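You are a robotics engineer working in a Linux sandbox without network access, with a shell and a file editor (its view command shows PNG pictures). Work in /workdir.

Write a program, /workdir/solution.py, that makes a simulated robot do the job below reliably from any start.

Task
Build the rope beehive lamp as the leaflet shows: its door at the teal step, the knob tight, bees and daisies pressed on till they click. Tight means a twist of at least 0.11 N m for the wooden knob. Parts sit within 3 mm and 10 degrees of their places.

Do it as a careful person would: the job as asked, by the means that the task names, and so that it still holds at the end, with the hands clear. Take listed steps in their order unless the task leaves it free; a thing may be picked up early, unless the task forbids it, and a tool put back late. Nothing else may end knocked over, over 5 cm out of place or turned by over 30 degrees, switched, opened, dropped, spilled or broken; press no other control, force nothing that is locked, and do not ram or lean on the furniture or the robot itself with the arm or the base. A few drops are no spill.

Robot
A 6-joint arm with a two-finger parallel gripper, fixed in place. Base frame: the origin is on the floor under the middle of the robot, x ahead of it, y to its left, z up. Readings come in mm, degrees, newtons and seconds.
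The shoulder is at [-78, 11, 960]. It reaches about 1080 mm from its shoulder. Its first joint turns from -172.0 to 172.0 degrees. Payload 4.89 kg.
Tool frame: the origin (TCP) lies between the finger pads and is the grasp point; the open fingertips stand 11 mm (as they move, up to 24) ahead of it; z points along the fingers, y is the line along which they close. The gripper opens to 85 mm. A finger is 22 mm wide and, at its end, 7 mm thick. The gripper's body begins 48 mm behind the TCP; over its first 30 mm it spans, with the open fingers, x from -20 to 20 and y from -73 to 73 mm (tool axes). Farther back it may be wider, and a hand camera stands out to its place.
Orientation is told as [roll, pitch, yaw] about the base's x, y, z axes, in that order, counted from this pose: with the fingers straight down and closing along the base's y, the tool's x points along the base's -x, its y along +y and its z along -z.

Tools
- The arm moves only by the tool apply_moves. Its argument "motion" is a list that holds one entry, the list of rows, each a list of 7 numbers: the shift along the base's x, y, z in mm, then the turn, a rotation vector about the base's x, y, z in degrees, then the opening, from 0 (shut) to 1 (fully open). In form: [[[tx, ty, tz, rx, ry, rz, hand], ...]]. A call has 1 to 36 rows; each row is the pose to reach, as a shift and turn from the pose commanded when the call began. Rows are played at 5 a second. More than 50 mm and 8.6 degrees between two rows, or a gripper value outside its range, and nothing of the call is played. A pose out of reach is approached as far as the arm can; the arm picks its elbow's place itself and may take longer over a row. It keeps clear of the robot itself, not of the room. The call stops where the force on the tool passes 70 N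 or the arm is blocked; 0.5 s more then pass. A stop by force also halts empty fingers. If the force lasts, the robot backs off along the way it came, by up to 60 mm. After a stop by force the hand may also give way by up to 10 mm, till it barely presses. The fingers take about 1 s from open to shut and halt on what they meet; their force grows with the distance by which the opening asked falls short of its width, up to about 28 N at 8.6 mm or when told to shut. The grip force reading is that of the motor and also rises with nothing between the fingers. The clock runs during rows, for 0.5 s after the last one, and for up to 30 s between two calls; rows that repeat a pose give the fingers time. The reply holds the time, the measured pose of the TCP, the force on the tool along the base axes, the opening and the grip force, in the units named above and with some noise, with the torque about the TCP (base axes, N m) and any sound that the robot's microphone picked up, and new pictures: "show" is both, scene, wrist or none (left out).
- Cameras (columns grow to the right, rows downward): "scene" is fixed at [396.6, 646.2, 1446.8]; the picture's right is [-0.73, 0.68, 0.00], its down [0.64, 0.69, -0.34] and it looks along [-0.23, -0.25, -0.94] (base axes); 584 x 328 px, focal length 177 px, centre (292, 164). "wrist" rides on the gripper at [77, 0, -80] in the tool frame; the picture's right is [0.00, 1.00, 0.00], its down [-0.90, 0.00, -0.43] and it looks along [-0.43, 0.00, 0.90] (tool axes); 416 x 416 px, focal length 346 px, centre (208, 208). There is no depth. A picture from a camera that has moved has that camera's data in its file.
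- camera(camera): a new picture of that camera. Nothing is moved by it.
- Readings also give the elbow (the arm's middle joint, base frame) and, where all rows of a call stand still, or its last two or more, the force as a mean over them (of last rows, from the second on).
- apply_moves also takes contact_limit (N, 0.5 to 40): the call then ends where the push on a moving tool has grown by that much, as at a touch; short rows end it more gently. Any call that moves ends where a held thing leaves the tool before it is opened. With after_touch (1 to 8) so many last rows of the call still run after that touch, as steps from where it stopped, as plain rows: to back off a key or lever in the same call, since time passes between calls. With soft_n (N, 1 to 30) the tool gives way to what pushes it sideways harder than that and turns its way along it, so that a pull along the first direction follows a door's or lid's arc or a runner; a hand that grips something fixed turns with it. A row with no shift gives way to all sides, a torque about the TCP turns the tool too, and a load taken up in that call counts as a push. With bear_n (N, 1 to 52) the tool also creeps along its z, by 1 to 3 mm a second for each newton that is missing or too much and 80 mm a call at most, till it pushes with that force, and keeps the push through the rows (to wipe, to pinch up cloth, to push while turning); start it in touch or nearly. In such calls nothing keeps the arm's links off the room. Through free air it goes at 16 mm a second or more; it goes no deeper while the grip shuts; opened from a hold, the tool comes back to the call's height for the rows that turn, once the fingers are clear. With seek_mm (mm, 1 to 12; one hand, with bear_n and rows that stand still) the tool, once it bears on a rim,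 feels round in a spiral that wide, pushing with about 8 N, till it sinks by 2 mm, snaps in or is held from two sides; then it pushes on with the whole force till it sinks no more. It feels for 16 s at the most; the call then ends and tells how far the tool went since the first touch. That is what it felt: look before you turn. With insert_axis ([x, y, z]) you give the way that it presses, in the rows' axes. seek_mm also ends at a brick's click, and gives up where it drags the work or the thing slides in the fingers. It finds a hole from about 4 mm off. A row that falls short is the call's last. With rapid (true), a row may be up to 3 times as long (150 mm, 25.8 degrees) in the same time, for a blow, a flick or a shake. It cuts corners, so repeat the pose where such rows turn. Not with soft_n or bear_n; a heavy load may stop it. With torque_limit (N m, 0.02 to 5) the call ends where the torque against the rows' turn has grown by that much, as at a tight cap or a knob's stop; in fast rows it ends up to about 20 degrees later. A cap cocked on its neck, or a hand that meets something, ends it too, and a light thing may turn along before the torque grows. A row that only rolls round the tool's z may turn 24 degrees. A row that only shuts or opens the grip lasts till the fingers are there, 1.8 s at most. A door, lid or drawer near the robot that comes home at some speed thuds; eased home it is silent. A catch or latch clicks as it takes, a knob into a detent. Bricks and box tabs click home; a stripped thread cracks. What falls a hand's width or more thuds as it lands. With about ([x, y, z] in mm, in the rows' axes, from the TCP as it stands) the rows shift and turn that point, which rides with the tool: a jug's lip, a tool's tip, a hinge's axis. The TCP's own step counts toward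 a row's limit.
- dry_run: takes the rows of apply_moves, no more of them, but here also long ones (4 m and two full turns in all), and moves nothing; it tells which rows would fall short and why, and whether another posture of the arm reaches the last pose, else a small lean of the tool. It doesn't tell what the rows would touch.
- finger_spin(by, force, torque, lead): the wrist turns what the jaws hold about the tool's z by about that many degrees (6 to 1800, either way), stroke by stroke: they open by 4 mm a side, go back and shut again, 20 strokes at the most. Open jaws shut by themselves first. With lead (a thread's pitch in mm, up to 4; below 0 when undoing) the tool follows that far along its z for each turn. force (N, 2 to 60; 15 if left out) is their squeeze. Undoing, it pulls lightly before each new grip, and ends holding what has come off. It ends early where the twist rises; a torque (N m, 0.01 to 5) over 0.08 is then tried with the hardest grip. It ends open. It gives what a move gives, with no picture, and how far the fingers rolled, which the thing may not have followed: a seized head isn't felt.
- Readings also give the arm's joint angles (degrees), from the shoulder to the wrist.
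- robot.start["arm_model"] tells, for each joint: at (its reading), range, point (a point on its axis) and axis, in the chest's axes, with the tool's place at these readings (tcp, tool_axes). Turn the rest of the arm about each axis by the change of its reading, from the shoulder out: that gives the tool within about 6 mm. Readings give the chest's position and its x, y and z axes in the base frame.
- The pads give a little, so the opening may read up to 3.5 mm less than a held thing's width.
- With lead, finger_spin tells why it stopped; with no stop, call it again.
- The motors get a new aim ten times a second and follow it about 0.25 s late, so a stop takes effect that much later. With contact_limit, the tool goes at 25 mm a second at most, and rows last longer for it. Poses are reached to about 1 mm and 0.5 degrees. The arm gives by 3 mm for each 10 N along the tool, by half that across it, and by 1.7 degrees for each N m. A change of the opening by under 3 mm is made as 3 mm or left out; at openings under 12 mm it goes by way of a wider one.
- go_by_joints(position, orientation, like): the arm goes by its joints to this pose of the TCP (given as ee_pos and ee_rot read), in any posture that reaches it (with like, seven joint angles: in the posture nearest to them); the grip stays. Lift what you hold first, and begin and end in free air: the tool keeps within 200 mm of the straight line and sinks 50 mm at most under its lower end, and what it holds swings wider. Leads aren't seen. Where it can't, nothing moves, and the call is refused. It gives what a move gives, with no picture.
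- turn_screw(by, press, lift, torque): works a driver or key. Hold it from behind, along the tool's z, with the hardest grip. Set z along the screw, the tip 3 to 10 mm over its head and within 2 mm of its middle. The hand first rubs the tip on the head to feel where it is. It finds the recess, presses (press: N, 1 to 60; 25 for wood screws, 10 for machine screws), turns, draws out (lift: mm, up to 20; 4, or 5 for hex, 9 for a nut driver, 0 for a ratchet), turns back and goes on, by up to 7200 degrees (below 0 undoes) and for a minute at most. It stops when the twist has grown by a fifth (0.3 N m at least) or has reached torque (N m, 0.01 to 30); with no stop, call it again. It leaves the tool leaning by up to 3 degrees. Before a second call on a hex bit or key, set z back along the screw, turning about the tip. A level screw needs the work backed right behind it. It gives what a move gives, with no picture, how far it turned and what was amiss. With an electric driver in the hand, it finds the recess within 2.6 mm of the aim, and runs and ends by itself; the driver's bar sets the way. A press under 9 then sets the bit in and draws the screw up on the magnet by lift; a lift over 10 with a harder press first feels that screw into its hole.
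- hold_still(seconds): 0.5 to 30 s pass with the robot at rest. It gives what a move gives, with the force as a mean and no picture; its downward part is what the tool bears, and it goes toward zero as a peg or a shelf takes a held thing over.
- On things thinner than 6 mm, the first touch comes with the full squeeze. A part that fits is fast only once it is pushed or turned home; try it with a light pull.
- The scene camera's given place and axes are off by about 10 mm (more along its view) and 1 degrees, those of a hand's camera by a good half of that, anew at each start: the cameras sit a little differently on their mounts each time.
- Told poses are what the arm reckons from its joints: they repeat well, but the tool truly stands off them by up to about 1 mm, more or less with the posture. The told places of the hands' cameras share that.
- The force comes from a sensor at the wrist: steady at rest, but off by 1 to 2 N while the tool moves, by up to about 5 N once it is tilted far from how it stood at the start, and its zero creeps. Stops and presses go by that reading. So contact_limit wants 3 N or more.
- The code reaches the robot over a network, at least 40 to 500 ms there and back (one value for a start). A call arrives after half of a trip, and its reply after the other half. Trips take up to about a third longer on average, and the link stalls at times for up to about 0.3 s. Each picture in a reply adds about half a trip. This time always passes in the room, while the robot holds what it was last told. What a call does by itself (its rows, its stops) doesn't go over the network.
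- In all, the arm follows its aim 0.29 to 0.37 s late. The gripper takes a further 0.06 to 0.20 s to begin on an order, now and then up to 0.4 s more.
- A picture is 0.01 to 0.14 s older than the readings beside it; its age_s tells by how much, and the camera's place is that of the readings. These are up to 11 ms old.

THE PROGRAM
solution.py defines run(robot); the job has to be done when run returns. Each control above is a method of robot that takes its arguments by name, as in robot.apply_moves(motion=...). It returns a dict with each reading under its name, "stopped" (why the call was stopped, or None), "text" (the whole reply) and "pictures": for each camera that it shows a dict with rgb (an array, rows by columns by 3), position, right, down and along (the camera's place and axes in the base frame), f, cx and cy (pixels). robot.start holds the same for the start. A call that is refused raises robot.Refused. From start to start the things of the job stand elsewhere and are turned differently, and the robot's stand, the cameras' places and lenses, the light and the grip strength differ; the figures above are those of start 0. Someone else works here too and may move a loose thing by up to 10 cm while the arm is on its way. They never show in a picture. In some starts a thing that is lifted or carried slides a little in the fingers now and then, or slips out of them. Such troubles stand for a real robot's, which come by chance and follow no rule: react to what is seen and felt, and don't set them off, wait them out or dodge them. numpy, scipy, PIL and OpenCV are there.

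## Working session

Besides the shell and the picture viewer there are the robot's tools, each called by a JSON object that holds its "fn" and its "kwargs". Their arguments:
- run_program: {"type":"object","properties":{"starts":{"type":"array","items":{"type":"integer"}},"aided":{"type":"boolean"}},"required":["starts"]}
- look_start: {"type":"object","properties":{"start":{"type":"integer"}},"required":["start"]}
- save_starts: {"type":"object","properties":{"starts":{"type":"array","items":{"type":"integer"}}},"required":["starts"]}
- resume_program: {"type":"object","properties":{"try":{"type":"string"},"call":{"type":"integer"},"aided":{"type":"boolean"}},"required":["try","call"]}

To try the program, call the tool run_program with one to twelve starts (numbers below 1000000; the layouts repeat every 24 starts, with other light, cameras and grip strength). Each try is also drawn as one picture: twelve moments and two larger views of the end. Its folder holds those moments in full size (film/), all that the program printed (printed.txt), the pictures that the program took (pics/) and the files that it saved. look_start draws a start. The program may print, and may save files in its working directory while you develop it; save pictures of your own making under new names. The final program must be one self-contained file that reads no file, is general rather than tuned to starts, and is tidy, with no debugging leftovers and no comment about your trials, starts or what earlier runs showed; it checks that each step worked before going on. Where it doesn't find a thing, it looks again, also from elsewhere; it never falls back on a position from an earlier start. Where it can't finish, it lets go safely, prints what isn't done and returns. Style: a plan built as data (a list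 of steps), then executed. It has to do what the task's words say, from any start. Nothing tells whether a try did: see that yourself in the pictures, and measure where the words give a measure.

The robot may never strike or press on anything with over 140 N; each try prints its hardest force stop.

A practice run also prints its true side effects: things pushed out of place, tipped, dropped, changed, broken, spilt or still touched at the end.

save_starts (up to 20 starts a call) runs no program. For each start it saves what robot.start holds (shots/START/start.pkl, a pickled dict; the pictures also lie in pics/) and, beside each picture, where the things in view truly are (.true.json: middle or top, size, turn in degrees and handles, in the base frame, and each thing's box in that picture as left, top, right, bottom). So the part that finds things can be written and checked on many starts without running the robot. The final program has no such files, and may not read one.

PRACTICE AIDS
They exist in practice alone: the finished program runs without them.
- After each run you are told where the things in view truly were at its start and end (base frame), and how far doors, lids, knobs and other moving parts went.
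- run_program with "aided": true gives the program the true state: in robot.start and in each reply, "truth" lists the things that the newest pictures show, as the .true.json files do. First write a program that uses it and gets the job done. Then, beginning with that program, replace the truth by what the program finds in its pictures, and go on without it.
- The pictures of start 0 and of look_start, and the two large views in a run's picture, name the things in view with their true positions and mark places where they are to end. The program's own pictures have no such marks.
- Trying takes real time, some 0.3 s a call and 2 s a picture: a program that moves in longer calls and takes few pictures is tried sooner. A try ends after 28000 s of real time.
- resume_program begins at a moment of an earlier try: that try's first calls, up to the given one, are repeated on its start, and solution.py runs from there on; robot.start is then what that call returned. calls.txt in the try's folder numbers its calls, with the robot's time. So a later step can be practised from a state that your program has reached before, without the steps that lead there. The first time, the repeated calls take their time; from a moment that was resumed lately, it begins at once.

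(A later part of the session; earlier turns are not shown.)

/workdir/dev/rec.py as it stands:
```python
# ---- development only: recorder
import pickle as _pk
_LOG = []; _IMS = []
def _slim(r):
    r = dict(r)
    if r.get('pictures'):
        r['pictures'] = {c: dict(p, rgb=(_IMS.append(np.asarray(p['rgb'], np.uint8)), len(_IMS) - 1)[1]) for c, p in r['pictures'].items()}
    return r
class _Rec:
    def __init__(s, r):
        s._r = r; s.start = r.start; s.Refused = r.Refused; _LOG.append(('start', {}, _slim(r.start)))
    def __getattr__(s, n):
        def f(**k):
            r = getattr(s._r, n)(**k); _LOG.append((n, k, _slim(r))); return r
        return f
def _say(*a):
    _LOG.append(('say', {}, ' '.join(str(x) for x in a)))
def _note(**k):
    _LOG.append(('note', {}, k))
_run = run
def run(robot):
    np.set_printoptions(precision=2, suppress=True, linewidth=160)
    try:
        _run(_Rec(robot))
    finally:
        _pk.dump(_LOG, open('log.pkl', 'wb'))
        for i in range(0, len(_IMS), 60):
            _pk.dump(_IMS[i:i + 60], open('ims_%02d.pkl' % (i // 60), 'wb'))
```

View /tmp/lights.png

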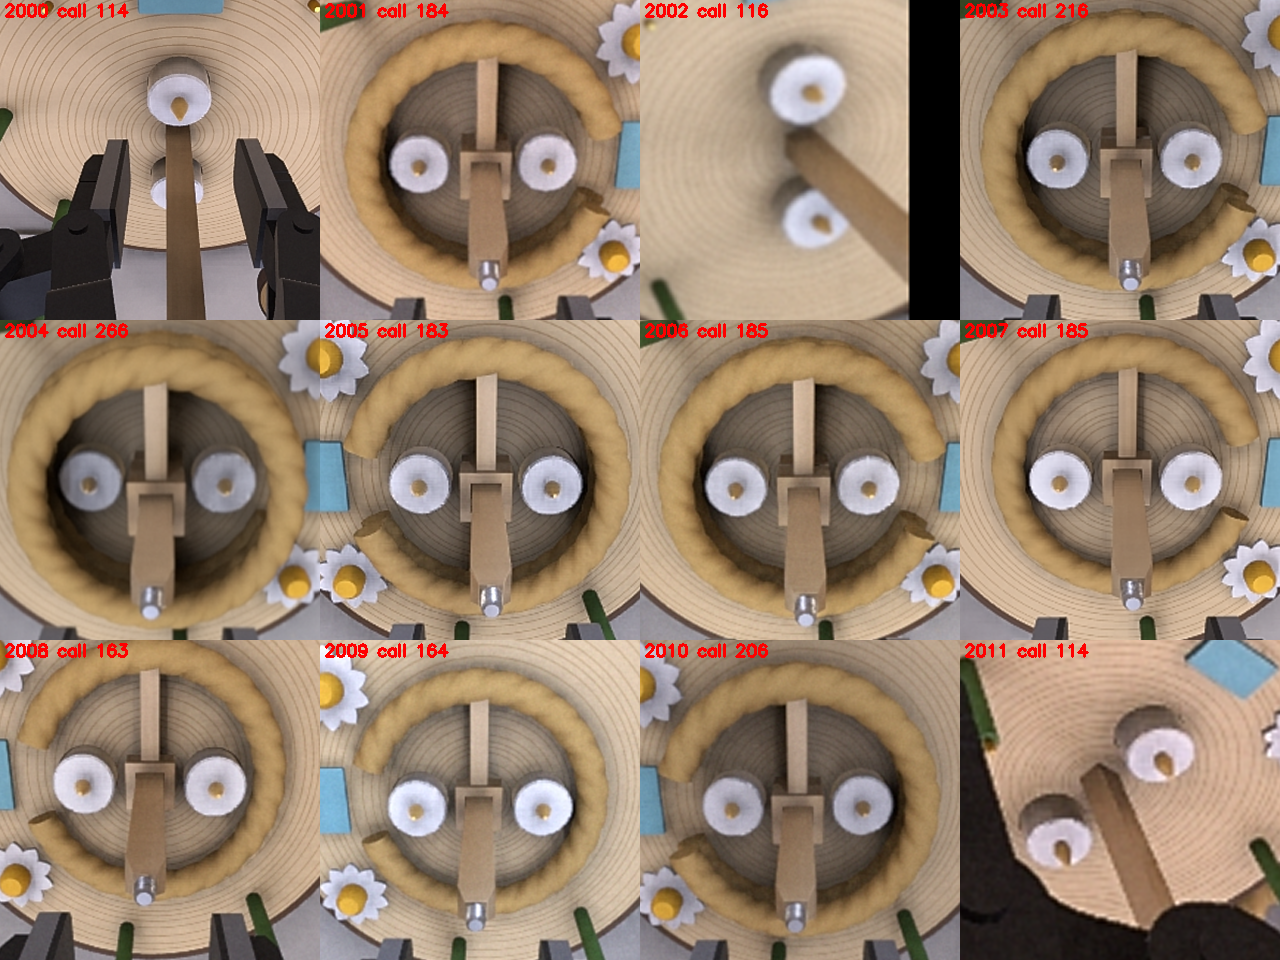

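View /workdir/runs/043_start2008/film.png

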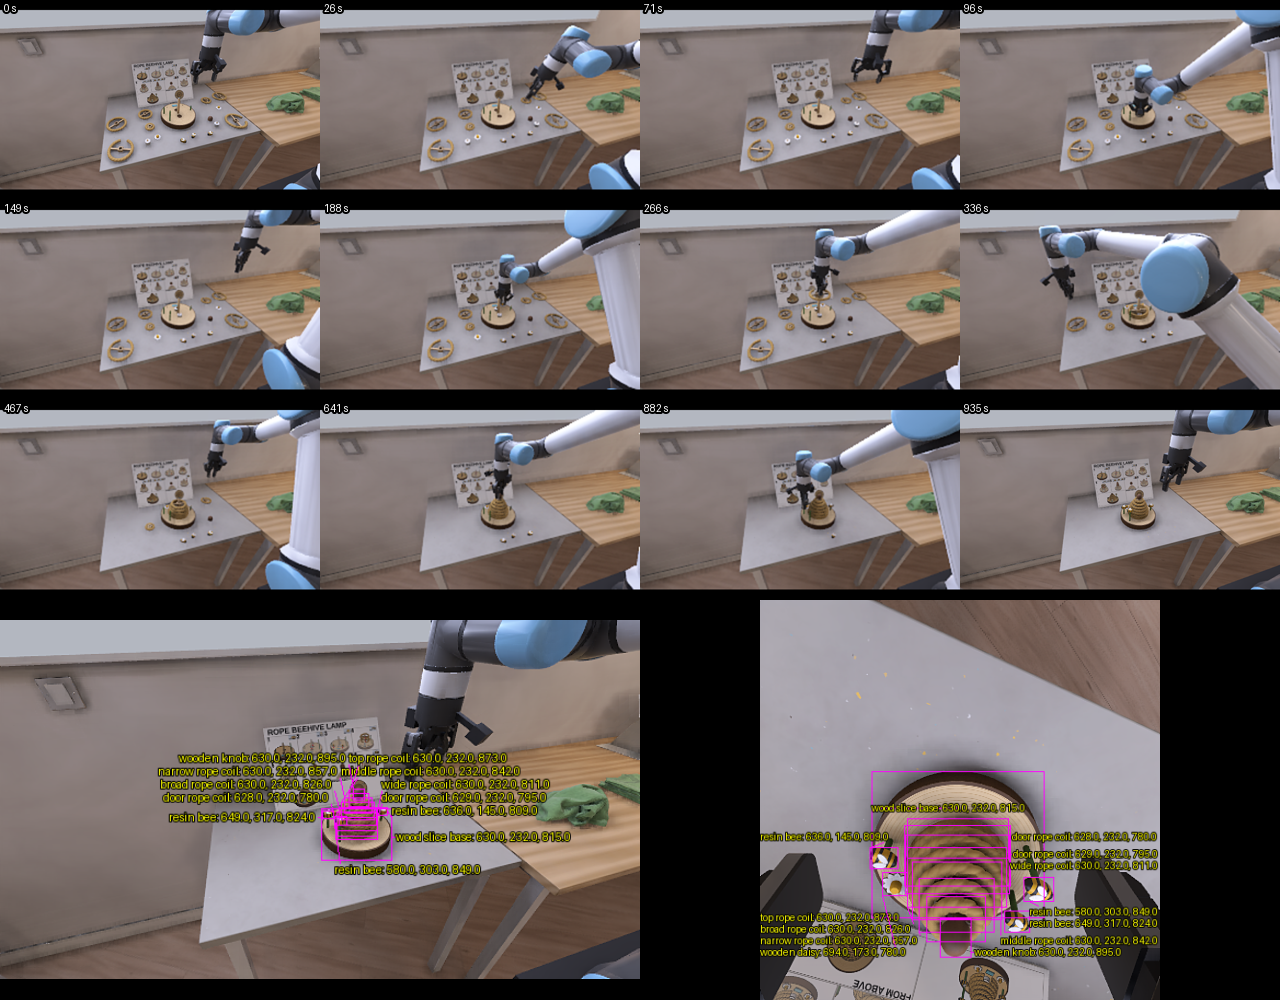

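{"fn": "run_program", "kwargs": {"starts": [2012,2013,2014,2015,2016,2017,2018,2019,2020,2021,2022,2023], "aided": false}}

```text
start 2012: the program ran to its end; ended at 1015 s after 379 calls; force stops 0; side effects: none; picture: runs/044_start2012/film.png
truly, at the start (base frame, mm): wood slice base middle [327.0, 681.0, 815.0], turned -45.0 degrees; battery tea light middle [208.0, 596.0, 756.0], turned 88.0 degrees; battery tea light middle [103.0, 588.0, 756.0], turned 81.0 degrees; door rope coil middle [24.0, 824.0, 748.0], turned 135.0 degrees; door rope coil middle [445.0, 295.0, 748.0], turned 68.0 degrees; wide rope coil middle [119.0, 961.0, 748.0], turned -115.0 degrees; broad rope coil middle [610.0, 429.0, 748.0], turned 150.0 degrees; middle rope coil middle [232.0, 847.0, 748.0], turned -15.0 degrees; narrow rope coil middle [426.0, 531.0, 748.0], turned -31.0 degrees; top rope coil middle [106.0, 690.0, 748.0], turned 37.0 degrees; wooden knob middle [529.0, 603.0, 753.0], turned -57.0 degrees; resin bee middle [274.0, 528.0, 747.0], turned 25.0 degrees; resin bee middle [325.0, 438.0, 747.0], turned 90.0 degrees; resin bee middle [344.0, 362.0, 747.0], turned -111.0 degrees; wooden daisy middle [156.0, 551.0, 747.0], turned -60.0 degrees; wooden daisy middle [227.0, 463.0, 747.0], turned 53.0 degrees
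truly, at the end (base frame, mm): wood slice base middle [327.0, 680.0, 815.0], turned -45.0 degrees; battery tea light middle [306.0, 659.0, 783.0], turned 51.0 degrees; door rope coil middle [328.0, 682.0, 780.0], turned -48.0 degrees; door rope coil middle [329.0, 681.0, 795.0], turned -45.0 degrees; wide rope coil middle [327.0, 681.0, 811.0], turned -45.0 degrees; broad rope coil middle [327.0, 680.0, 826.0], turned 135.0 degrees; middle rope coil middle [327.0, 680.0, 842.0], turned 136.0 degrees; narrow rope coil middle [327.0, 681.0, 857.0], turned -45.0 degrees; top rope coil middle [327.0, 681.0, 873.0], turned 135.0 degrees; wooden knob middle [327.0, 680.0, 895.0], turned -79.0 degrees; resin bee middle [258.0, 733.0, 809.0], turned -44.0 degrees; resin bee middle [414.0, 673.0, 849.0], turned -45.0 degrees; resin bee middle [379.0, 611.0, 824.0], turned -45.0 degrees; wooden daisy middle [241.0, 670.0, 780.0], turned -80.0 degrees; wooden daisy middle [317.0, 594.0, 780.0], turned 135.0 degrees
The lamp is built.

start 2013: the program ran to its end; ended at 865 s after 389 calls; force stops 0; side effects: none; picture: runs/044_start2013/film.png
truly, at the start (base frame, mm): wood slice base middle [663.0, 250.0, 815.0], turned -90.0 degrees; battery tea light middle [432.0, 380.0, 756.0], turned -164.0 degrees; battery tea light middle [515.0, 473.0, 756.0], turned -26.0 degrees; door rope coil middle [497.0, 593.0, 748.0], turned 111.0 degrees; door rope coil middle [523.0, -51.0, 748.0], turned -111.0 degrees; wide rope coil middle [664.0, 584.0, 748.0], turned -92.0 degrees; broad rope coil middle [744.0, -77.0, 748.0], turned 34.0 degrees; middle rope coil middle [713.0, 435.0, 748.0], turned -60.0 degrees; narrow rope coil middle [695.0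, 78.0, 748.0], turned -99.0 degrees; top rope coil middle [588.0, 454.0, 748.0], turned -118.0 degrees; wooden knob middle [576.0, 80.0, 753.0], turned 4.0 degrees; resin bee middle [505.0, 253.0, 747.0], turned -174.0 degrees; resin bee middle [458.0, 179.0, 747.0], turned -48.0 degrees; resin bee middle [515.0, 147.0, 747.0], turned 148.0 degrees; wooden daisy middle [493.0, 410.0, 747.0], turned 102.0 degrees; wooden daisy middle [503.0, 332.0, 747.0], turned -27.0 degrees
truly, at the end (base frame, mm): wood slice base middle [663.0, 250.0, 815.0], turned -90.0 degrees; battery tea light middle [633.0, 251.0, 783.0], turned -26.0 degrees; door rope coil middle [664.0, 251.0, 795.0], turned -91.0 degrees; door rope coil middle [665.0, 250.0, 780.0], turned -90.0 degrees; wide rope coil middle [663.0, 250.0, 811.0], turned 89.0 degrees; broad rope coil middle [663.0, 250.0, 826.0], turned 90.0 degrees; middle rope coil middle [663.0, 250.0, 842.0], turned 90.0 degrees; narrow rope coil middle [663.0, 250.0, 857.0], turned -90.0 degrees; top rope coil middle [663.0, 251.0, 873.0], turned -90.0 degrees; wooden knob middle [663.0, 250.0, 895.0], turned -2.0 degrees; resin bee middle [719.0, 184.0, 849.0], turned -90.0 degrees; resin bee middle [651.0, 337.0, 809.0], turned -90.0 degrees; resin bee middle [651.0, 164.0, 824.0], turned -90.0 degrees; wooden daisy middle [594.0, 197.0, 780.0], turned 126.0 degrees; wooden daisy middle [595.0, 304.0, 780.0], turned -90.0 degrees
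middle coil (layer 5): the part slipped out of the fingers
The lamp is built.

start 2014: the program ran to its end; ended at 951 s after 427 calls; force stops 0; side effects: none; picture: runs/044_start2014/film.png
truly, at the start (base frame, mm): wood slice base middle [327.0, 681.0, 815.0], turned -45.0 degrees; battery tea light middle [191.0, 589.0, 756.0], turned -44.0 degrees; battery tea light middle [137.0, 638.0, 756.0], turned -83.0 degrees; door rope coil middle [2.0, 815.0, 748.0], turned -39.0 degrees; door rope coil middle [455.0, 316.0, 748.0], turned -119.0 degrees; wide rope coil middle [99.0, 974.0, 748.0], turned -178.0 degrees; broad rope coil middle [715.0, 538.0, 748.0], turned 178.0 degrees; middle rope coil middle [234.0, 846.0, 748.0], turned -56.0 degrees; narrow rope coil middle [460.0, 558.0, 748.0], turned -33.0 degrees; top rope coil middle [147.0, 762.0, 748.0], turned -70.0 degrees; wooden knob middle [418.0, 453.0, 753.0], turned 41.0 degrees; resin bee middle [181.0, 527.0, 747.0], turned 22.0 degrees; resin bee middle [238.0, 557.0, 747.0], turned 168.0 degrees; resin bee middle [295.0, 472.0, 747.0], turned 56.0 degrees; wooden daisy middle [75.0, 690.0, 747.0], turned 26.0 degrees; wooden daisy middle [606.0, 461.0, 747.0], turned -162.0 degrees
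truly, at the end (base frame, mm): wood slice base middle [327.0, 681.0, 815.0], turned -45.0 degrees; battery tea light middle [306.0, 659.0, 783.0], turned -98.0 degrees; door rope coil middle [328.0, 682.0, 795.0], turned -45.0 degrees; door rope coil middle [328.0, 682.0, 780.0], turned -45.0 degrees; wide rope coil middle [327.0, 681.0, 811.0], turned -44.0 degrees; broad rope coil middle [327.0, 681.0, 826.0], turned 135.0 degrees; middle rope coil middle [327.0, 681.0, 842.0], turned 134.0 degrees; narrow rope coil middle [327.0, 681.0, 857.0], turned -44.0 degrees; top rope coil middle [328.0, 681.0, 873.0], turned -45.0 degrees; wooden knob middle [327.0, 681.0, 895.0], turned 56.0 degrees; resin bee middle [258.0, 733.0, 809.0], turned -45.0 degrees; resin bee middle [379.0, 611.0, 824.0], turned -45.0 degrees; resin bee middle [414.0, 673.0, 849.0], turned -45.0 degrees; wooden daisy middle [241.0, 670.0, 780.0], turned -45.0 degrees; wooden daisy middle [317.0, 594.0, 780.0], turned -117.0 degrees
The lamp is built.

start 2015: the program ran to its end; ended at 1103 s after 467 calls; force stops 0; side effects: none; picture: runs/044_start2015/film.png
truly, at the start (base frame, mm): wood slice base middle [663.0, 350.0, 815.0], turned -90.0 degrees; battery tea light middle [469.0, 388.0, 756.0], turned -35.0 degrees; battery tea light middle [487.0, 549.0, 756.0], turned -85.0 degrees; door rope coil middle [494.0, 674.0, 748.0], turned 92.0 degrees; door rope coil middle [551.0, -5.0, 748.0], turned -123.0 degrees; wide rope coil middle [652.0, 688.0, 748.0], turned -103.0 degrees; broad rope coil middle [744.0, 21.0, 748.0], turned -84.0 degrees; middle rope coil middle [713.0, 535.0, 748.0], turned -60.0 degrees; narrow rope coil middle [681.0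, 167.0, 748.0], turned -86.0 degrees; top rope coil middle [558.0, 514.0, 748.0], turned 94.0 degrees; wooden knob middle [603.0, 183.0, 753.0], turned -21.0 degrees; resin bee middle [506.0, 297.0, 747.0], turned 123.0 degrees; resin bee middle [482.0, 145.0, 747.0], turned -167.0 degrees; resin bee middle [491.0, 197.0, 747.0], turned 25.0 degrees; wooden daisy middle [449.0, 490.0, 747.0], turned -14.0 degrees; wooden daisy middle [597.0, 125.0, 747.0], turned -106.0 degrees
truly, at the end (base frame, mm): wood slice base middle [663.0, 351.0, 815.0], turned -90.0 degrees; battery tea light middle [633.0, 350.0, 783.0], turned -106.0 degrees; door rope coil middle [665.0, 351.0, 795.0], turned -91.0 degrees; door rope coil middle [664.0, 350.0, 780.0], turned -91.0 degrees; wide rope coil middle [663.0, 350.0, 811.0], turned 90.0 degrees; broad rope coil middle [663.0, 351.0, 826.0], turned -90.0 degrees; middle rope coil middle [663.0, 350.0, 842.0], turned 91.0 degrees; narrow rope coil middle [663.0, 350.0, 857.0], turned -90.0 degrees; top rope coil middle [663.0, 351.0, 873.0], turned 90.0 degrees; wooden knob middle [663.0, 351.0, 895.0], turned -18.0 degrees; resin bee middle [719.0, 284.0, 849.0], turned -90.0 degrees; resin bee middle [650.0, 265.0, 824.0], turned -90.0 degrees; resin bee middle [651.0, 437.0, 809.0], turned -90.0 degrees; wooden daisy middle [595.0, 404.0, 780.0], turned -55.0 degrees; wooden daisy middle [594.0, 297.0, 780.0], turned -53.0 degrees
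front tea light: the part slipped out of the fingers
bee on the tall stem: the bee is not where it was
The lamp is built.

start 2016: the program ran to its end; ended at 460 s after 202 calls; force stops 0; side effects: none; picture: runs/044_start2016/film.png
truly, at the start (base frame, mm): wood slice base middle [433.0, 716.0, 815.0], turned -45.0 degrees; battery tea light middle [557.0, 525.0, 756.0], turned 34.0 degrees; battery tea light middle [54.0, 735.0, 756.0], turned 13.0 degrees; door rope coil middle [128.0, 819.0, 748.0], turned -36.0 degrees; door rope coil middle [626.0, 339.0, 748.0], turned -67.0 degrees; wide rope coil middle [218.0, 960.0, 748.0], turned -25.0 degrees; broad rope coil middle [797.0, 633.0, 748.0], turned 10.0 degrees; middle rope coil middle [305.0, 839.0, 748.0], turned -41.0 degrees; narrow rope coil middle [610.0, 624.0, 748.0], turned -35.0 degrees; top rope coil middle [220.0, 672.0, 748.0], turned 16.0 degrees; wooden knob middle [507.0, 590.0, 753.0], turned -125.0 degrees; resin bee middle [445.0, 531.0, 747.0], turned -146.0 degrees; resin bee middle [371.0, 558.0, 747.0], turned -173.0 degrees; resin bee middle [522.0, 443.0, 747.0], turned -111.0 degrees; wooden daisy middle [283.0, 590.0, 747.0], turned 12.0 degrees; wooden daisy middle [462.0, 470.0, 747.0], turned -179.0 degrees
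truly, at the end (base frame, mm): wood slice base middle [433.0, 714.0, 815.0], turned -46.0 degrees; battery tea light middle [454.0, 736.0, 783.0], turned 162.0 degrees; battery tea light middle [411.0, 694.0, 783.0], turned -18.0 degrees; door rope coil middle [128.0, 819.0, 748.0], turned -36.0 degrees; door rope coil middle [626.0, 339.0, 748.0], turned -67.0 degrees; wide rope coil middle [218.0, 960.0, 748.0], turned -25.0 degrees; broad rope coil middle [797.0, 633.0, 748.0], turned 10.0 degrees; middle rope coil middle [305.0, 839.0, 748.0], turned -41.0 degrees; narrow rope coil middle [610.0, 624.0, 748.0], turned -35.0 degrees; top rope coil middle [220.0, 672.0, 748.0], turned 16.0 degrees; wooden knob middle [507.0, 590.0, 753.0], turned -125.0 degrees; resin bee middle [445.0, 531.0, 747.0], turned -146.0 degrees; resin bee middle [371.0, 558.0, 747.0], turned -173.0 degrees; resin bee middle [522.0, 443.0, 747.0], turned -111.0 degrees; wooden daisy middle [346.0, 705.0, 780.0], turned -10.0 degrees; wooden daisy middle [421.0, 628.0, 780.0], turned -160.0 degrees
right daisy: a move fell short
right daisy: the daisy is caught
right daisy: the daisy is caught
right daisy: the daisy is caught
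right daisy: the daisy is caught
right daisy: the daisy is caught
right daisy: the daisy is caught
right daisy: the daisy is caught
Stopped: the right daisy could not be fitted. Not done: right daisy, door coil (layer 1), door coil (layer 2), wide coil (layer 3), broad coil (layer 4), middle coil (layer 5), narrow coil (layer 6), top coil (layer 7), knob, bee on the short stem, bee on the middle stem, bee on the tall stem

start 2017: the program ran to its end; ended at 990 s after 364 calls; force stops 0; side effects: none; picture: runs/044_start2017/film.png
truly, at the start (base frame, mm): wood slice base middle [398.0, 681.0, 815.0], turned -45.0 degrees; battery tea light middle [421.0, 404.0, 756.0], turned -125.0 degrees; battery tea light middle [160.0, 738.0, 756.0], turned 104.0 degrees; door rope coil middle [28.0, 789.0, 748.0], turned 48.0 degrees; door rope coil middle [572.0, 302.0, 748.0], turned 72.0 degrees; wide rope coil middle [168.0, 914.0, 748.0], turned -25.0 degrees; broad rope coil middle [624.0, 515.0, 748.0], turned -135.0 degrees; middle rope coil middle [303.0, 847.0, 748.0], turned -15.0 degrees; narrow rope coil middle [498.0, 456.0, 748.0], turned 134.0 degrees; top rope coil middle [240.0, 754.0, 748.0], turned 139.0 degrees; wooden knob middle [542.0, 570.0, 753.0], turned 77.0 degrees; resin bee middle [224.0, 580.0, 747.0], turned 146.0 degrees; resin bee middle [314.0, 518.0, 747.0], turned -167.0 degrees; resin bee middle [297.0, 581.0, 747.0], turned -166.0 degrees; wooden daisy middle [137.0, 649.0, 747.0], turned -163.0 degrees; wooden daisy middle [366.0, 489.0, 747.0], turned 12.0 degrees
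truly, at the end (base frame, mm): wood slice base middle [397.0, 681.0, 815.0], turned -45.0 degrees; battery tea light middle [376.0, 660.0, 783.0], turned 104.0 degrees; door rope coil middle [399.0, 682.0, 780.0], turned -49.0 degrees; door rope coil middle [398.0, 682.0, 795.0], turned -46.0 degrees; wide rope coil middle [397.0, 681.0, 811.0], turned 135.0 degrees; broad rope coil middle [397.0, 681.0, 826.0], turned -49.0 degrees; middle rope coil middle [397.0, 681.0, 842.0], turned 135.0 degrees; narrow rope coil middle [398.0, 681.0, 857.0], turned 135.0 degrees; top rope coil middle [397.0, 681.0, 873.0], turned 135.0 degrees; wooden knob middle [397.0, 681.0, 895.0], turned 64.0 degrees; resin bee middle [328.0, 733.0, 809.0], turned -46.0 degrees; resin bee middle [450.0, 611.0, 824.0], turned -45.0 degrees; resin bee middle [484.0, 673.0, 849.0], turned -45.0 degrees; wooden daisy middle [311.0, 670.0, 780.0], turned 171.0 degrees; wooden daisy middle [387.0, 595.0, 780.0], turned 26.0 degrees
The lamp is built.

start 2018: the program ran to its end; ended at 874 s after 389 calls; force stops 0; side effects: none; picture: runs/044_start2018/film.png
truly, at the start (base frame, mm): wood slice base middle [663.0, 250.0, 815.0], turned -90.0 degrees; battery tea light middle [511.0, 252.0, 756.0], turned -9.0 degrees; battery tea light middle [454.0, 89.0, 756.0], turned 155.0 degrees; door rope coil middle [500.0, 573.0, 748.0], turned -91.0 degrees; door rope coil middle [517.0, -40.0, 748.0], turned -140.0 degrees; wide rope coil middle [683.0, 575.0, 748.0], turned -70.0 degrees; broad rope coil middle [776.0, -95.0, 748.0], turned -32.0 degrees; middle rope coil middle [687.0, 435.0, 748.0], turned -65.0 degrees; narrow rope coil middle [718.0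, 60.0, 748.0], turned -74.0 degrees; top rope coil middle [510.0, 428.0, 748.0], turned 178.0 degrees; wooden knob middle [620.0, 82.0, 753.0], turned -75.0 degrees; resin bee middle [457.0, 331.0, 747.0], turned 0.0 degrees; resin bee middle [420.0, 164.0, 747.0], turned 62.0 degrees; resin bee middle [521.0, 98.0, 747.0], turned -32.0 degrees; wooden daisy middle [434.0, 440.0, 747.0], turned -49.0 degrees; wooden daisy middle [492.0, 161.0, 747.0], turned -122.0 degrees
truly, at the end (base frame, mm): wood slice base middle [663.0, 250.0, 815.0], turned -90.0 degrees; battery tea light middle [633.0, 250.0, 783.0], turned 155.0 degrees; door rope coil middle [665.0, 250.0, 795.0], turned -90.0 degrees; door rope coil middle [665.0, 250.0, 780.0], turned -90.0 degrees; wide rope coil middle [663.0, 250.0, 811.0], turned 90.0 degrees; broad rope coil middle [663.0, 250.0, 826.0], turned 91.0 degrees; middle rope coil middle [663.0, 250.0, 842.0], turned 90.0 degrees; narrow rope coil middle [663.0, 250.0, 857.0], turned -90.0 degrees; top rope coil middle [663.0, 249.0, 873.0], turned -90.0 degrees; wooden knob middle [663.0, 250.0, 895.0], turned -66.0 degrees; resin bee middle [651.0, 336.0, 809.0], turned -90.0 degrees; resin bee middle [719.0, 183.0, 849.0], turned -90.0 degrees; resin bee middle [651.0, 164.0, 824.0], turned -90.0 degrees; wooden daisy middle [594.0, 196.0, 780.0], turned -18.0 degrees; wooden daisy middle [595.0, 304.0, 780.0], turned -162.0 degrees
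top coil (layer 7): the part slipped out of the fingers
The lamp is built.

start 2019: the program ran to its end; ended at 1076 s after 419 calls; force stops 0; side effects: none; picture: runs/044_start2019/film.png
truly, at the start (base frame, mm): wood slice base middle [713.0, 250.0, 815.0], turned -90.0 degrees; battery tea light middle [547.0, 315.0, 756.0], turned -95.0 degrees; battery tea light middle [564.0, 373.0, 756.0], turned 68.0 degrees; door rope coil middle [535.0, 606.0, 748.0], turned -81.0 degrees; door rope coil middle [593.0, -99.0, 748.0], turned -176.0 degrees; wide rope coil middle [793.0, 615.0, 748.0], turned 62.0 degrees; broad rope coil middle [758.0, -74.0, 748.0], turned -158.0 degrees; middle rope coil middle [760.0, 437.0, 748.0], turned -51.0 degrees; narrow rope coil middle [774.0, 85.0, 748.0], turned -87.0 degrees; top rope coil middle [632.0, 451.0, 748.0], turned -33.0 degrees; wooden knob middle [656.0, 68.0, 753.0], turned 68.0 degrees; resin bee middle [602.0, 92.0, 747.0], turned -175.0 degrees; resin bee middle [555.0, 23.0, 747.0], turned 119.0 degrees; wooden daisy middle [490.0, 334.0, 747.0], turned 150.0 degrees; wooden daisy middle [496.0, 81.0, 747.0], turned 155.0 degrees
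truly, at the end (base frame, mm): wood slice base middle [713.0, 250.0, 815.0], turned -90.0 degrees; battery tea light middle [683.0, 251.0, 783.0], turned 53.0 degrees; door rope coil middle [714.0, 250.0, 795.0], turned -91.0 degrees; door rope coil middle [715.0, 250.0, 780.0], turned -91.0 degrees; wide rope coil middle [713.0, 250.0, 811.0], turned 89.0 degrees; broad rope coil middle [713.0, 250.0, 826.0], turned -90.0 degrees; middle rope coil middle [713.0, 250.0, 842.0], turned 90.0 degrees; narrow rope coil middle [713.0, 250.0, 857.0], turned -90.0 degrees; top rope coil middle [713.0, 251.0, 873.0], turned -90.0 degrees; wooden knob middle [713.0, 250.0, 895.0], turned 68.0 degrees; resin bee middle [701.0, 337.0, 809.0], turned -90.0 degrees; resin bee middle [700.0, 164.0, 824.0], turned -91.0 degrees; resin bee middle [768.0, 183.0, 849.0], turned -91.0 degrees; wooden daisy middle [645.0, 304.0, 780.0], turned 91.0 degrees; wooden daisy middle [644.0, 197.0, 780.0], turned -162.0 degrees
narrow coil (layer 6): the narrow coil is not where it was
The lamp is built.

start 2020: the program ran to its end; ended at 900 s after 381 calls; force stops 0; side effects: none; picture: runs/044_start2020/film.png
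truly, at the start (base frame, mm): wood slice base middle [663.0, 250.0, 815.0], turned -90.0 degrees; battery tea light middle [523.0, 313.0, 756.0], turned 81.0 degrees; battery tea light middle [459.0, 373.0, 756.0], turned 82.0 degrees; door rope coil middle [509.0, 567.0, 748.0], turned -77.0 degrees; door rope coil middle [574.0, -170.0, 748.0], turned -52.0 degrees; wide rope coil middle [698.0, 575.0, 748.0], turned -75.0 degrees; broad rope coil middle [755.0, -79.0, 748.0], turned 76.0 degrees; middle rope coil middle [713.0, 435.0, 748.0], turned -60.0 degrees; narrow rope coil middle [604.0, 43.0, 748.0], turned -52.0 degrees; top rope coil middle [593.0, 435.0, 748.0], turned -115.0 degrees; wooden knob middle [596.0, -46.0, 753.0], turned -107.0 degrees; resin bee middle [513.0, 264.0, 747.0], turned 23.0 degrees; resin bee middle [455.0, 202.0, 747.0], turned 176.0 degrees; resin bee middle [504.0, 127.0, 747.0], turned 126.0 degrees; wooden daisy middle [457.0, 435.0, 747.0], turned -78.0 degrees; wooden daisy middle [500.0, 37.0, 747.0], turned 64.0 degrees
truly, at the end (base frame, mm): wood slice base middle [663.0, 250.0, 815.0], turned -90.0 degrees; battery tea light middle [633.0, 249.0, 783.0], turned 141.0 degrees; door rope coil middle [665.0, 250.0, 780.0], turned -90.0 degrees; door rope coil middle [664.0, 250.0, 795.0], turned -92.0 degrees; wide rope coil middle [663.0, 250.0, 811.0], turned 89.0 degrees; broad rope coil middle [663.0, 250.0, 826.0], turned 90.0 degrees; middle rope coil middle [663.0, 250.0, 842.0], turned 90.0 degrees; narrow rope coil middle [663.0, 250.0, 857.0], turned 89.0 degrees; top rope coil middle [663.0, 249.0, 873.0], turned -90.0 degrees; wooden knob middle [663.0, 250.0, 895.0], turned -69.0 degrees;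 resin bee middle [651.0, 336.0, 809.0], turned -90.0 degrees; resin bee middle [651.0, 164.0, 824.0], turned -90.0 degrees; resin bee middle [719.0, 183.0, 849.0], turned -90.0 degrees; wooden daisy middle [594.0, 303.0, 780.0], turned -126.0 degrees; wooden daisy middle [594.0, 196.0, 780.0], turned 89.0 degrees
middle coil (layer 5): the part slipped out of the fingers
The lamp is built.

start 2021: the program ran to its end; ended at 1058 s after 419 calls; force stops 0; side effects: none; picture: runs/044_start2021/film.png
truly, at the start (base frame, mm): wood slice base middle [708.0, 284.0, 815.0], turned -94.0 degrees; battery tea light middle [588.0, 96.0, 756.0], turned -147.0 degrees; battery tea light middle [578.0, 11.0, 756.0], turned 34.0 degrees; door rope coil middle [541.0, 627.0, 748.0], turned 6.0 degrees; door rope coil middle [547.0, -105.0, 748.0], turned -8.0 degrees; wide rope coil middle [746.0, 628.0, 748.0], turned -72.0 degrees; broad rope coil middle [716.0, -115.0, 748.0], turned -175.0 degrees; middle rope coil middle [763.0, 485.0, 748.0], turned -60.0 degrees; narrow rope coil middle [764.0, 12.0, 748.0], turned -156.0 degrees; top rope coil middle [634.0, 495.0, 748.0], turned -132.0 degrees; wooden knob middle [676.0, 95.0, 753.0], turned 60.0 degrees; wooden daisy middle [548.0, 497.0, 747.0], turned 103.0 degrees; wooden daisy middle [503.0, 268.0, 747.0], turned 7.0 degrees
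truly, at the end (base frame, mm): wood slice base middle [706.0, 282.0, 815.0], turned -93.0 degrees; battery tea light middle [677.0, 284.0, 783.0], turned 42.0 degrees; door rope coil middle [708.0, 281.0, 780.0], turned -94.0 degrees; door rope coil middle [708.0, 282.0, 795.0], turned -94.0 degrees; wide rope coil middle [706.0, 282.0, 811.0], turned -94.0 degrees; broad rope coil middle [706.0, 282.0, 826.0], turned -94.0 degrees; middle rope coil middle [706.0, 281.0, 842.0], turned 87.0 degrees; narrow rope coil middle [706.0, 282.0, 857.0], turned -94.0 degrees; top rope coil middle [706.0, 282.0, 873.0], turned -93.0 degrees; wooden knob middle [706.0, 282.0, 895.0], turned 42.0 degrees; resin bee middle [758.0, 212.0, 849.0], turned -93.0 degrees; resin bee middle [689.0, 197.0, 824.0], turned -94.0 degrees; resin bee middle [699.0, 369.0, 809.0], turned -94.0 degrees; wooden daisy middle [634.0, 232.0, 780.0], turned 120.0 degrees; wooden daisy middle [641.0, 339.0, 780.0], turned -63.0 degrees
door coil (layer 2): the part slipped out of the fingers
The lamp is built.

start 2022: the program ran to its end; ended at 1094 s after 424 calls; force stops 0; side effects: none; picture: runs/044_start2022/film.png
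truly, at the start (base frame, mm): wood slice base middle [713.0, 300.0, 815.0], turned -90.0 degrees; battery tea light middle [486.0, 288.0, 756.0], turned -13.0 degrees; battery tea light middle [593.0, 153.0, 756.0], turned -100.0 degrees; door rope coil middle [563.0, 622.0, 748.0], turned 9.0 degrees; door rope coil middle [545.0, -32.0, 748.0], turned -170.0 degrees; wide rope coil middle [766.0, 656.0, 748.0], turned -150.0 degrees; broad rope coil middle [771.0, -73.0, 748.0], turned -73.0 degrees; middle rope coil middle [763.0, 485.0, 748.0], turned -60.0 degrees; narrow rope coil middle [784.0, 122.0, 748.0], turned -178.0 degrees; top rope coil middle [627.0, 467.0, 748.0], turned -53.0 degrees; wooden knob middle [648.0, 85.0, 753.0], turned 161.0 degrees; resin bee middle [570.0, 306.0, 747.0], turned -132.0 degrees; resin bee middle [588.0, 99.0, 747.0], turned 3.0 degrees; wooden daisy middle [538.0, 370.0, 747.0], turned 166.0 degrees; wooden daisy middle [544.0, 244.0, 747.0], turned -7.0 degrees
truly, at the end (base frame, mm): wood slice base middle [694.0, 277.0, 815.0], turned -91.0 degrees; battery tea light middle [664.0, 277.0, 783.0], turned -29.0 degrees; door rope coil middle [696.0, 277.0, 795.0], turned -92.0 degrees; door rope coil middle [696.0, 276.0, 780.0], turned -91.0 degrees; wide rope coil middle [695.0, 277.0, 811.0], turned -91.0 degrees; broad rope coil middle [694.0, 277.0, 826.0], turned -91.0 degrees; middle rope coil middle [695.0, 276.0, 842.0], turned 89.0 degrees; narrow rope coil middle [695.0, 276.0, 857.0], turned -91.0 degrees; top rope coil middle [694.0, 276.0, 873.0], turned -90.0 degrees; wooden knob middle [694.0, 277.0, 895.0], turned 149.0 degrees; resin bee middle [749.0, 209.0, 849.0], turned -91.0 degrees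; resin bee middle [684.0, 363.0, 809.0], turned -91.0 degrees; resin bee middle [681.0, 191.0, 824.0], turned -91.0 degrees; wooden daisy middle [627.0, 332.0, 780.0], turned 124.0 degrees; wooden daisy middle [625.0, 224.0, 780.0], turned 17.0 degrees
The lamp is built.

start 2023: the program ran to its end; ended at 867 s after 382 calls; force stops 0; side effects: none; picture: runs/044_start2023/film.png
truly, at the start (base frame, mm): wood slice base middle [713.0, 250.0, 815.0], turned -90.0 degrees; battery tea light middle [479.0, 390.0, 756.0], turned -9.0 degrees; battery tea light middle [495.0, 111.0, 756.0], turned -127.0 degrees; door rope coil middle [509.0, 559.0, 748.0], turned 46.0 degrees; door rope coil middle [518.0, -120.0, 748.0], turned 133.0 degrees; wide rope coil middle [804.0, 620.0, 748.0], turned -70.0 degrees; broad rope coil middle [835.0, -56.0, 748.0], turned 96.0 degrees; middle rope coil middle [732.0, 449.0, 748.0], turned -66.0 degrees; narrow rope coil middle [698.0, 48.0, 748.0], turned 84.0 degrees; top rope coil middle [546.0, 406.0, 748.0], turned -97.0 degrees; wooden knob middle [554.0, 91.0, 753.0], turned -137.0 degrees; resin bee middle [566.0, 213.0, 747.0], turned -79.0 degrees; resin bee middle [507.0, 183.0, 747.0], turned 0.0 degrees; wooden daisy middle [547.0, 283.0, 747.0], turned -64.0 degrees; wooden daisy middle [733.0, -67.0, 747.0], turned -160.0 degrees; green t-shirt middle [591.0, -534.0, 769.0], its own corners (two of the hem, then the upper outer ends) [[587.0, -584.0, 742.0], [518.0, -452.0, 749.0], [599.0, -470.0, 747.0], [639.0, -540.0, 741.0]], the middle of its top edge [625.0, -407.0, 744.0], 22% lying open
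truly, at the end (base frame, mm): wood slice base middle [713.0, 251.0, 815.0], turned -90.0 degrees; battery tea light middle [683.0, 250.0, 783.0], turned -40.0 degrees; door rope coil middle [714.0, 250.0, 795.0], turned -92.0 degrees; door rope coil middle [715.0, 250.0, 780.0], turned -90.0 degrees; wide rope coil middle [713.0, 251.0, 811.0], turned 90.0 degrees; broad rope coil middle [713.0, 251.0, 826.0], turned 90.0 degrees; middle rope coil middle [712.0, 251.0, 842.0], turned 91.0 degrees; narrow rope coil middle [712.0, 250.0, 857.0], turned 90.0 degrees; top rope coil middle [713.0, 251.0, 873.0], turned -90.0 degrees; wooden knob middle [713.0, 251.0, 895.0], turned -161.0 degrees; resin bee middle [769.0, 184.0, 849.0], turned -90.0 degrees; resin bee middle [701.0, 337.0, 809.0], turned -90.0 degrees; resin bee middle [701.0, 164.0, 824.0], turned -90.0 degrees; wooden daisy middle [644.0, 304.0, 780.0], turned -127.0 degrees; wooden daisy middle [644.0, 197.0, 780.0], turned -126.0 degrees
The lamp is built.
```

```bash
cd /workdir && cmp solution.py runs/044_start2016/solution.py && cp solution.py dev/final_v24.py && sed -n 112,202p runs/044_start2016/calls.txt | awk '{printf "%s:%s:%s ", $1,$2,substr($4,1,3)}'; echo; ls runs/044_start2016/pics | tail -50 | grep png | tr '\n' ' '; echo; cat dev/mkres.py; cat build.sh
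```

```text
112:246.3:app 113:246.7:cam 114:248.8:app 115:249.2:cam 116:252.0:app 117:253.6:app 118:259.7:app 119:263.1:app 120:265.1:app 121:266.7:app 122:269.2:app 123:271.2:app 124:273.4:app 125:275.2:app 126:275.6:cam 127:277.7:app 128:278.0:cam 129:281.2:app 130:282.8:app 131:288.8:app 132:292.5:app 133:294.5:app 134:296.2:app 135:298.5:app 136:300.4:app 137:302.6:app 138:304.6:app 139:305.1:cam 140:307.3:app 141:307.7:cam 142:311.3:app 143:312.9:app 144:319.0:app 145:322.6:app 146:325.0:app 147:326.6:app 148:329.9:app 149:331.8:app 150:334.0:app 151:336.4:app 152:336.8:cam 153:338.9:app 154:339.2:cam 155:343.3:app 156:344.9:app 157:350.9:app 158:354.4:app 159:356.5:app 160:357.9:app 161:359.7:app 162:361.8:app 163:364.0:app 164:366.8:app 165:367.2:cam 166:369.3:app 167:369.6:cam 168:374.0:app 169:375.7:app 170:381.7:app 171:385.1:app 172:387.1:app 173:389.1:app 174:391.5:app 175:393.7:app 176:395.9:app 177:399.1:app 178:399.5:cam 179:401.6:app 180:402.0:cam 181:406.9:app 182:408.5:app 183:414.5:app 184:418.1:app 185:420.2:app 186:421.7:app 187:423.5:app 188:425.4:app 189:427.6:app 190:431.3:app 191:431.6:cam 192:433.7:app 193:434.0:cam 194:439.2:app 195:440.9:app 196:446.9:app 197:450.3:app 198:452.4:app 199:453.9:app 200:455.9:app 201:457.7:app 202:459.9:app 
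091_wrist.png 094_wrist.png 098_wrist.png 102_wrist.png 104_wrist.png 112_wrist.png 115_wrist.png 117_wrist.png 122_wrist.png 125_wrist.png 128_wrist.png 140_wrist.png 143_wrist.png 155_wrist.png 158_wrist.png 170_wrist.png 172_wrist.png 185_wrist.png 187_wrist.png 199_wrist.png 201_wrist.png 214_wrist.png 216_wrist.png 228_wrist.png 230_wrist.png 
# mkres.py KEY "text of a TROUBLE line" [nth] : writes dev/res.py, which goes on from that moment with the step's recovery
import sys,base64; sys.path.insert(0,'/workdir/dev')
from lib import *
L=pickle.load(open(rundir(sys.argv[1])+'/log.pkl','rb'))
at=[i for i,(n,k,r) in enumerate(L) if n=='say' and sys.argv[2] in r][int(sys.argv[3]) if len(sys.argv)>3 else 0]
calls=[x for x in L[1:at] if x[0] not in('say','note')]
note=lambda key,pick=-1:[r[key] for n,k,r in L[:at] if n=='note' and key in r][pick]
index=int(sys.argv[5]) if len(sys.argv)>5 else [j for j,s in enumerate(PLAN) if s.name in L[at][2]][0]
start={k:v for k,v in L[0][2].items() if k!='truth'}; start['pictures']={'wrist':{k:v for k,v in start['pictures']['wrist'].items() if k!='rgb'}}
last=[r for n,k,r in calls if 'ee_pos' in r][-1]
st=dict(start=start,mount=note('mount'),table=note('table'),base=note('base'),index=index,last={k:v for k,v in last.items() if k not in('pictures','truth')},ground=note('ground') if any(n=='note' and 'ground' in r for n,k,r in L) else None,
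        places=[t['centre'] for n,k,r in L[:60] if n=='camera' for t in r.get('truth') or [] if t['name'] in KINDS])
import re
T=[]
for n,k,r in L[:at]:
    if n=='camera':
        for t in r.get('truth') or []:
            if t['name'] in KINDS and t['centre'][2]<760 and not t['tilt']:
                T=[u for u in T if apart(np.array(u['centre']),np.array(t['centre']))>12 and (u['name']!=t['name'] or [s.kind for s in PLAN].count(KINDS[t['name']])>1)]+[t]
    if n=='say' and r.startswith('take'):
        xy=np.array([float(v) for v in r.split('[')[1].split(']')[0].split()]); T=[u for u in T if apart(np.array(u['centre']),xy)>12]
st['loose']=[(KINDS[t['name']].name,t['centre'],t['yaw']) for t in T if KINDS[t['name']] in [s.kind for s in PLAN[index+1:]]]
print([l[0] for l in st['loose']])
open('/workdir/dev/res.py','w').write('''import pickle, base64
_ST = pickle.loads(base64.b64decode(%r))
def run(robot):
    robot.start = _ST['start']; b = Builder(robot); b.arm.note(_ST['last']); b.arm.aim = b.arm.tool; b.arm.grip = b.arm.opening / 85
    b.arm.mount, b.table, b.base, b.done = _ST['mount'], _ST['table'], _ST['base'], PLAN[:_ST['index']]
    b.ground = _ST['ground'] if _ST['ground'] is not None else ConvexHull(np.array(_ST['places'] + list(carry(b.base, circle(108))))[:, :2]).equations
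    _note(mount=b.arm.mount, table=b.table, base=b.base, ground=b.ground)
    b.loose = [Part([s.kind for s in PLAN if s.kind.name == n][0], flat((*c[:2], b.table), y), 1.8) for n, c, y in _ST['loose']]
    first = [True]; take = b.take
    def take2(step):
        if first: first.pop(); raise Trouble('resumed')
        take(step)
    b.take = take2
    try:
        for step in PLAN[_ST['index']:][:_STEPS]: b.complete(step)
        b.travel(next(b.survey_poses()), SURVEY_HEIGHT)
    except Trouble as t: print('GAVE UP', t)
_STEPS = %s
'''%(base64.b64encode(pickle.dumps(st)).decode(),sys.argv[4] if len(sys.argv)>4 else 1))
print('call',len(calls),'t',last['t'],L[at][2])
#!/bin/sh
cd /workdir; for f in src/*.py "$@" dev/rec.py; do cat $f; echo; echo; done > solution.py; python3 -c "import solution"
```

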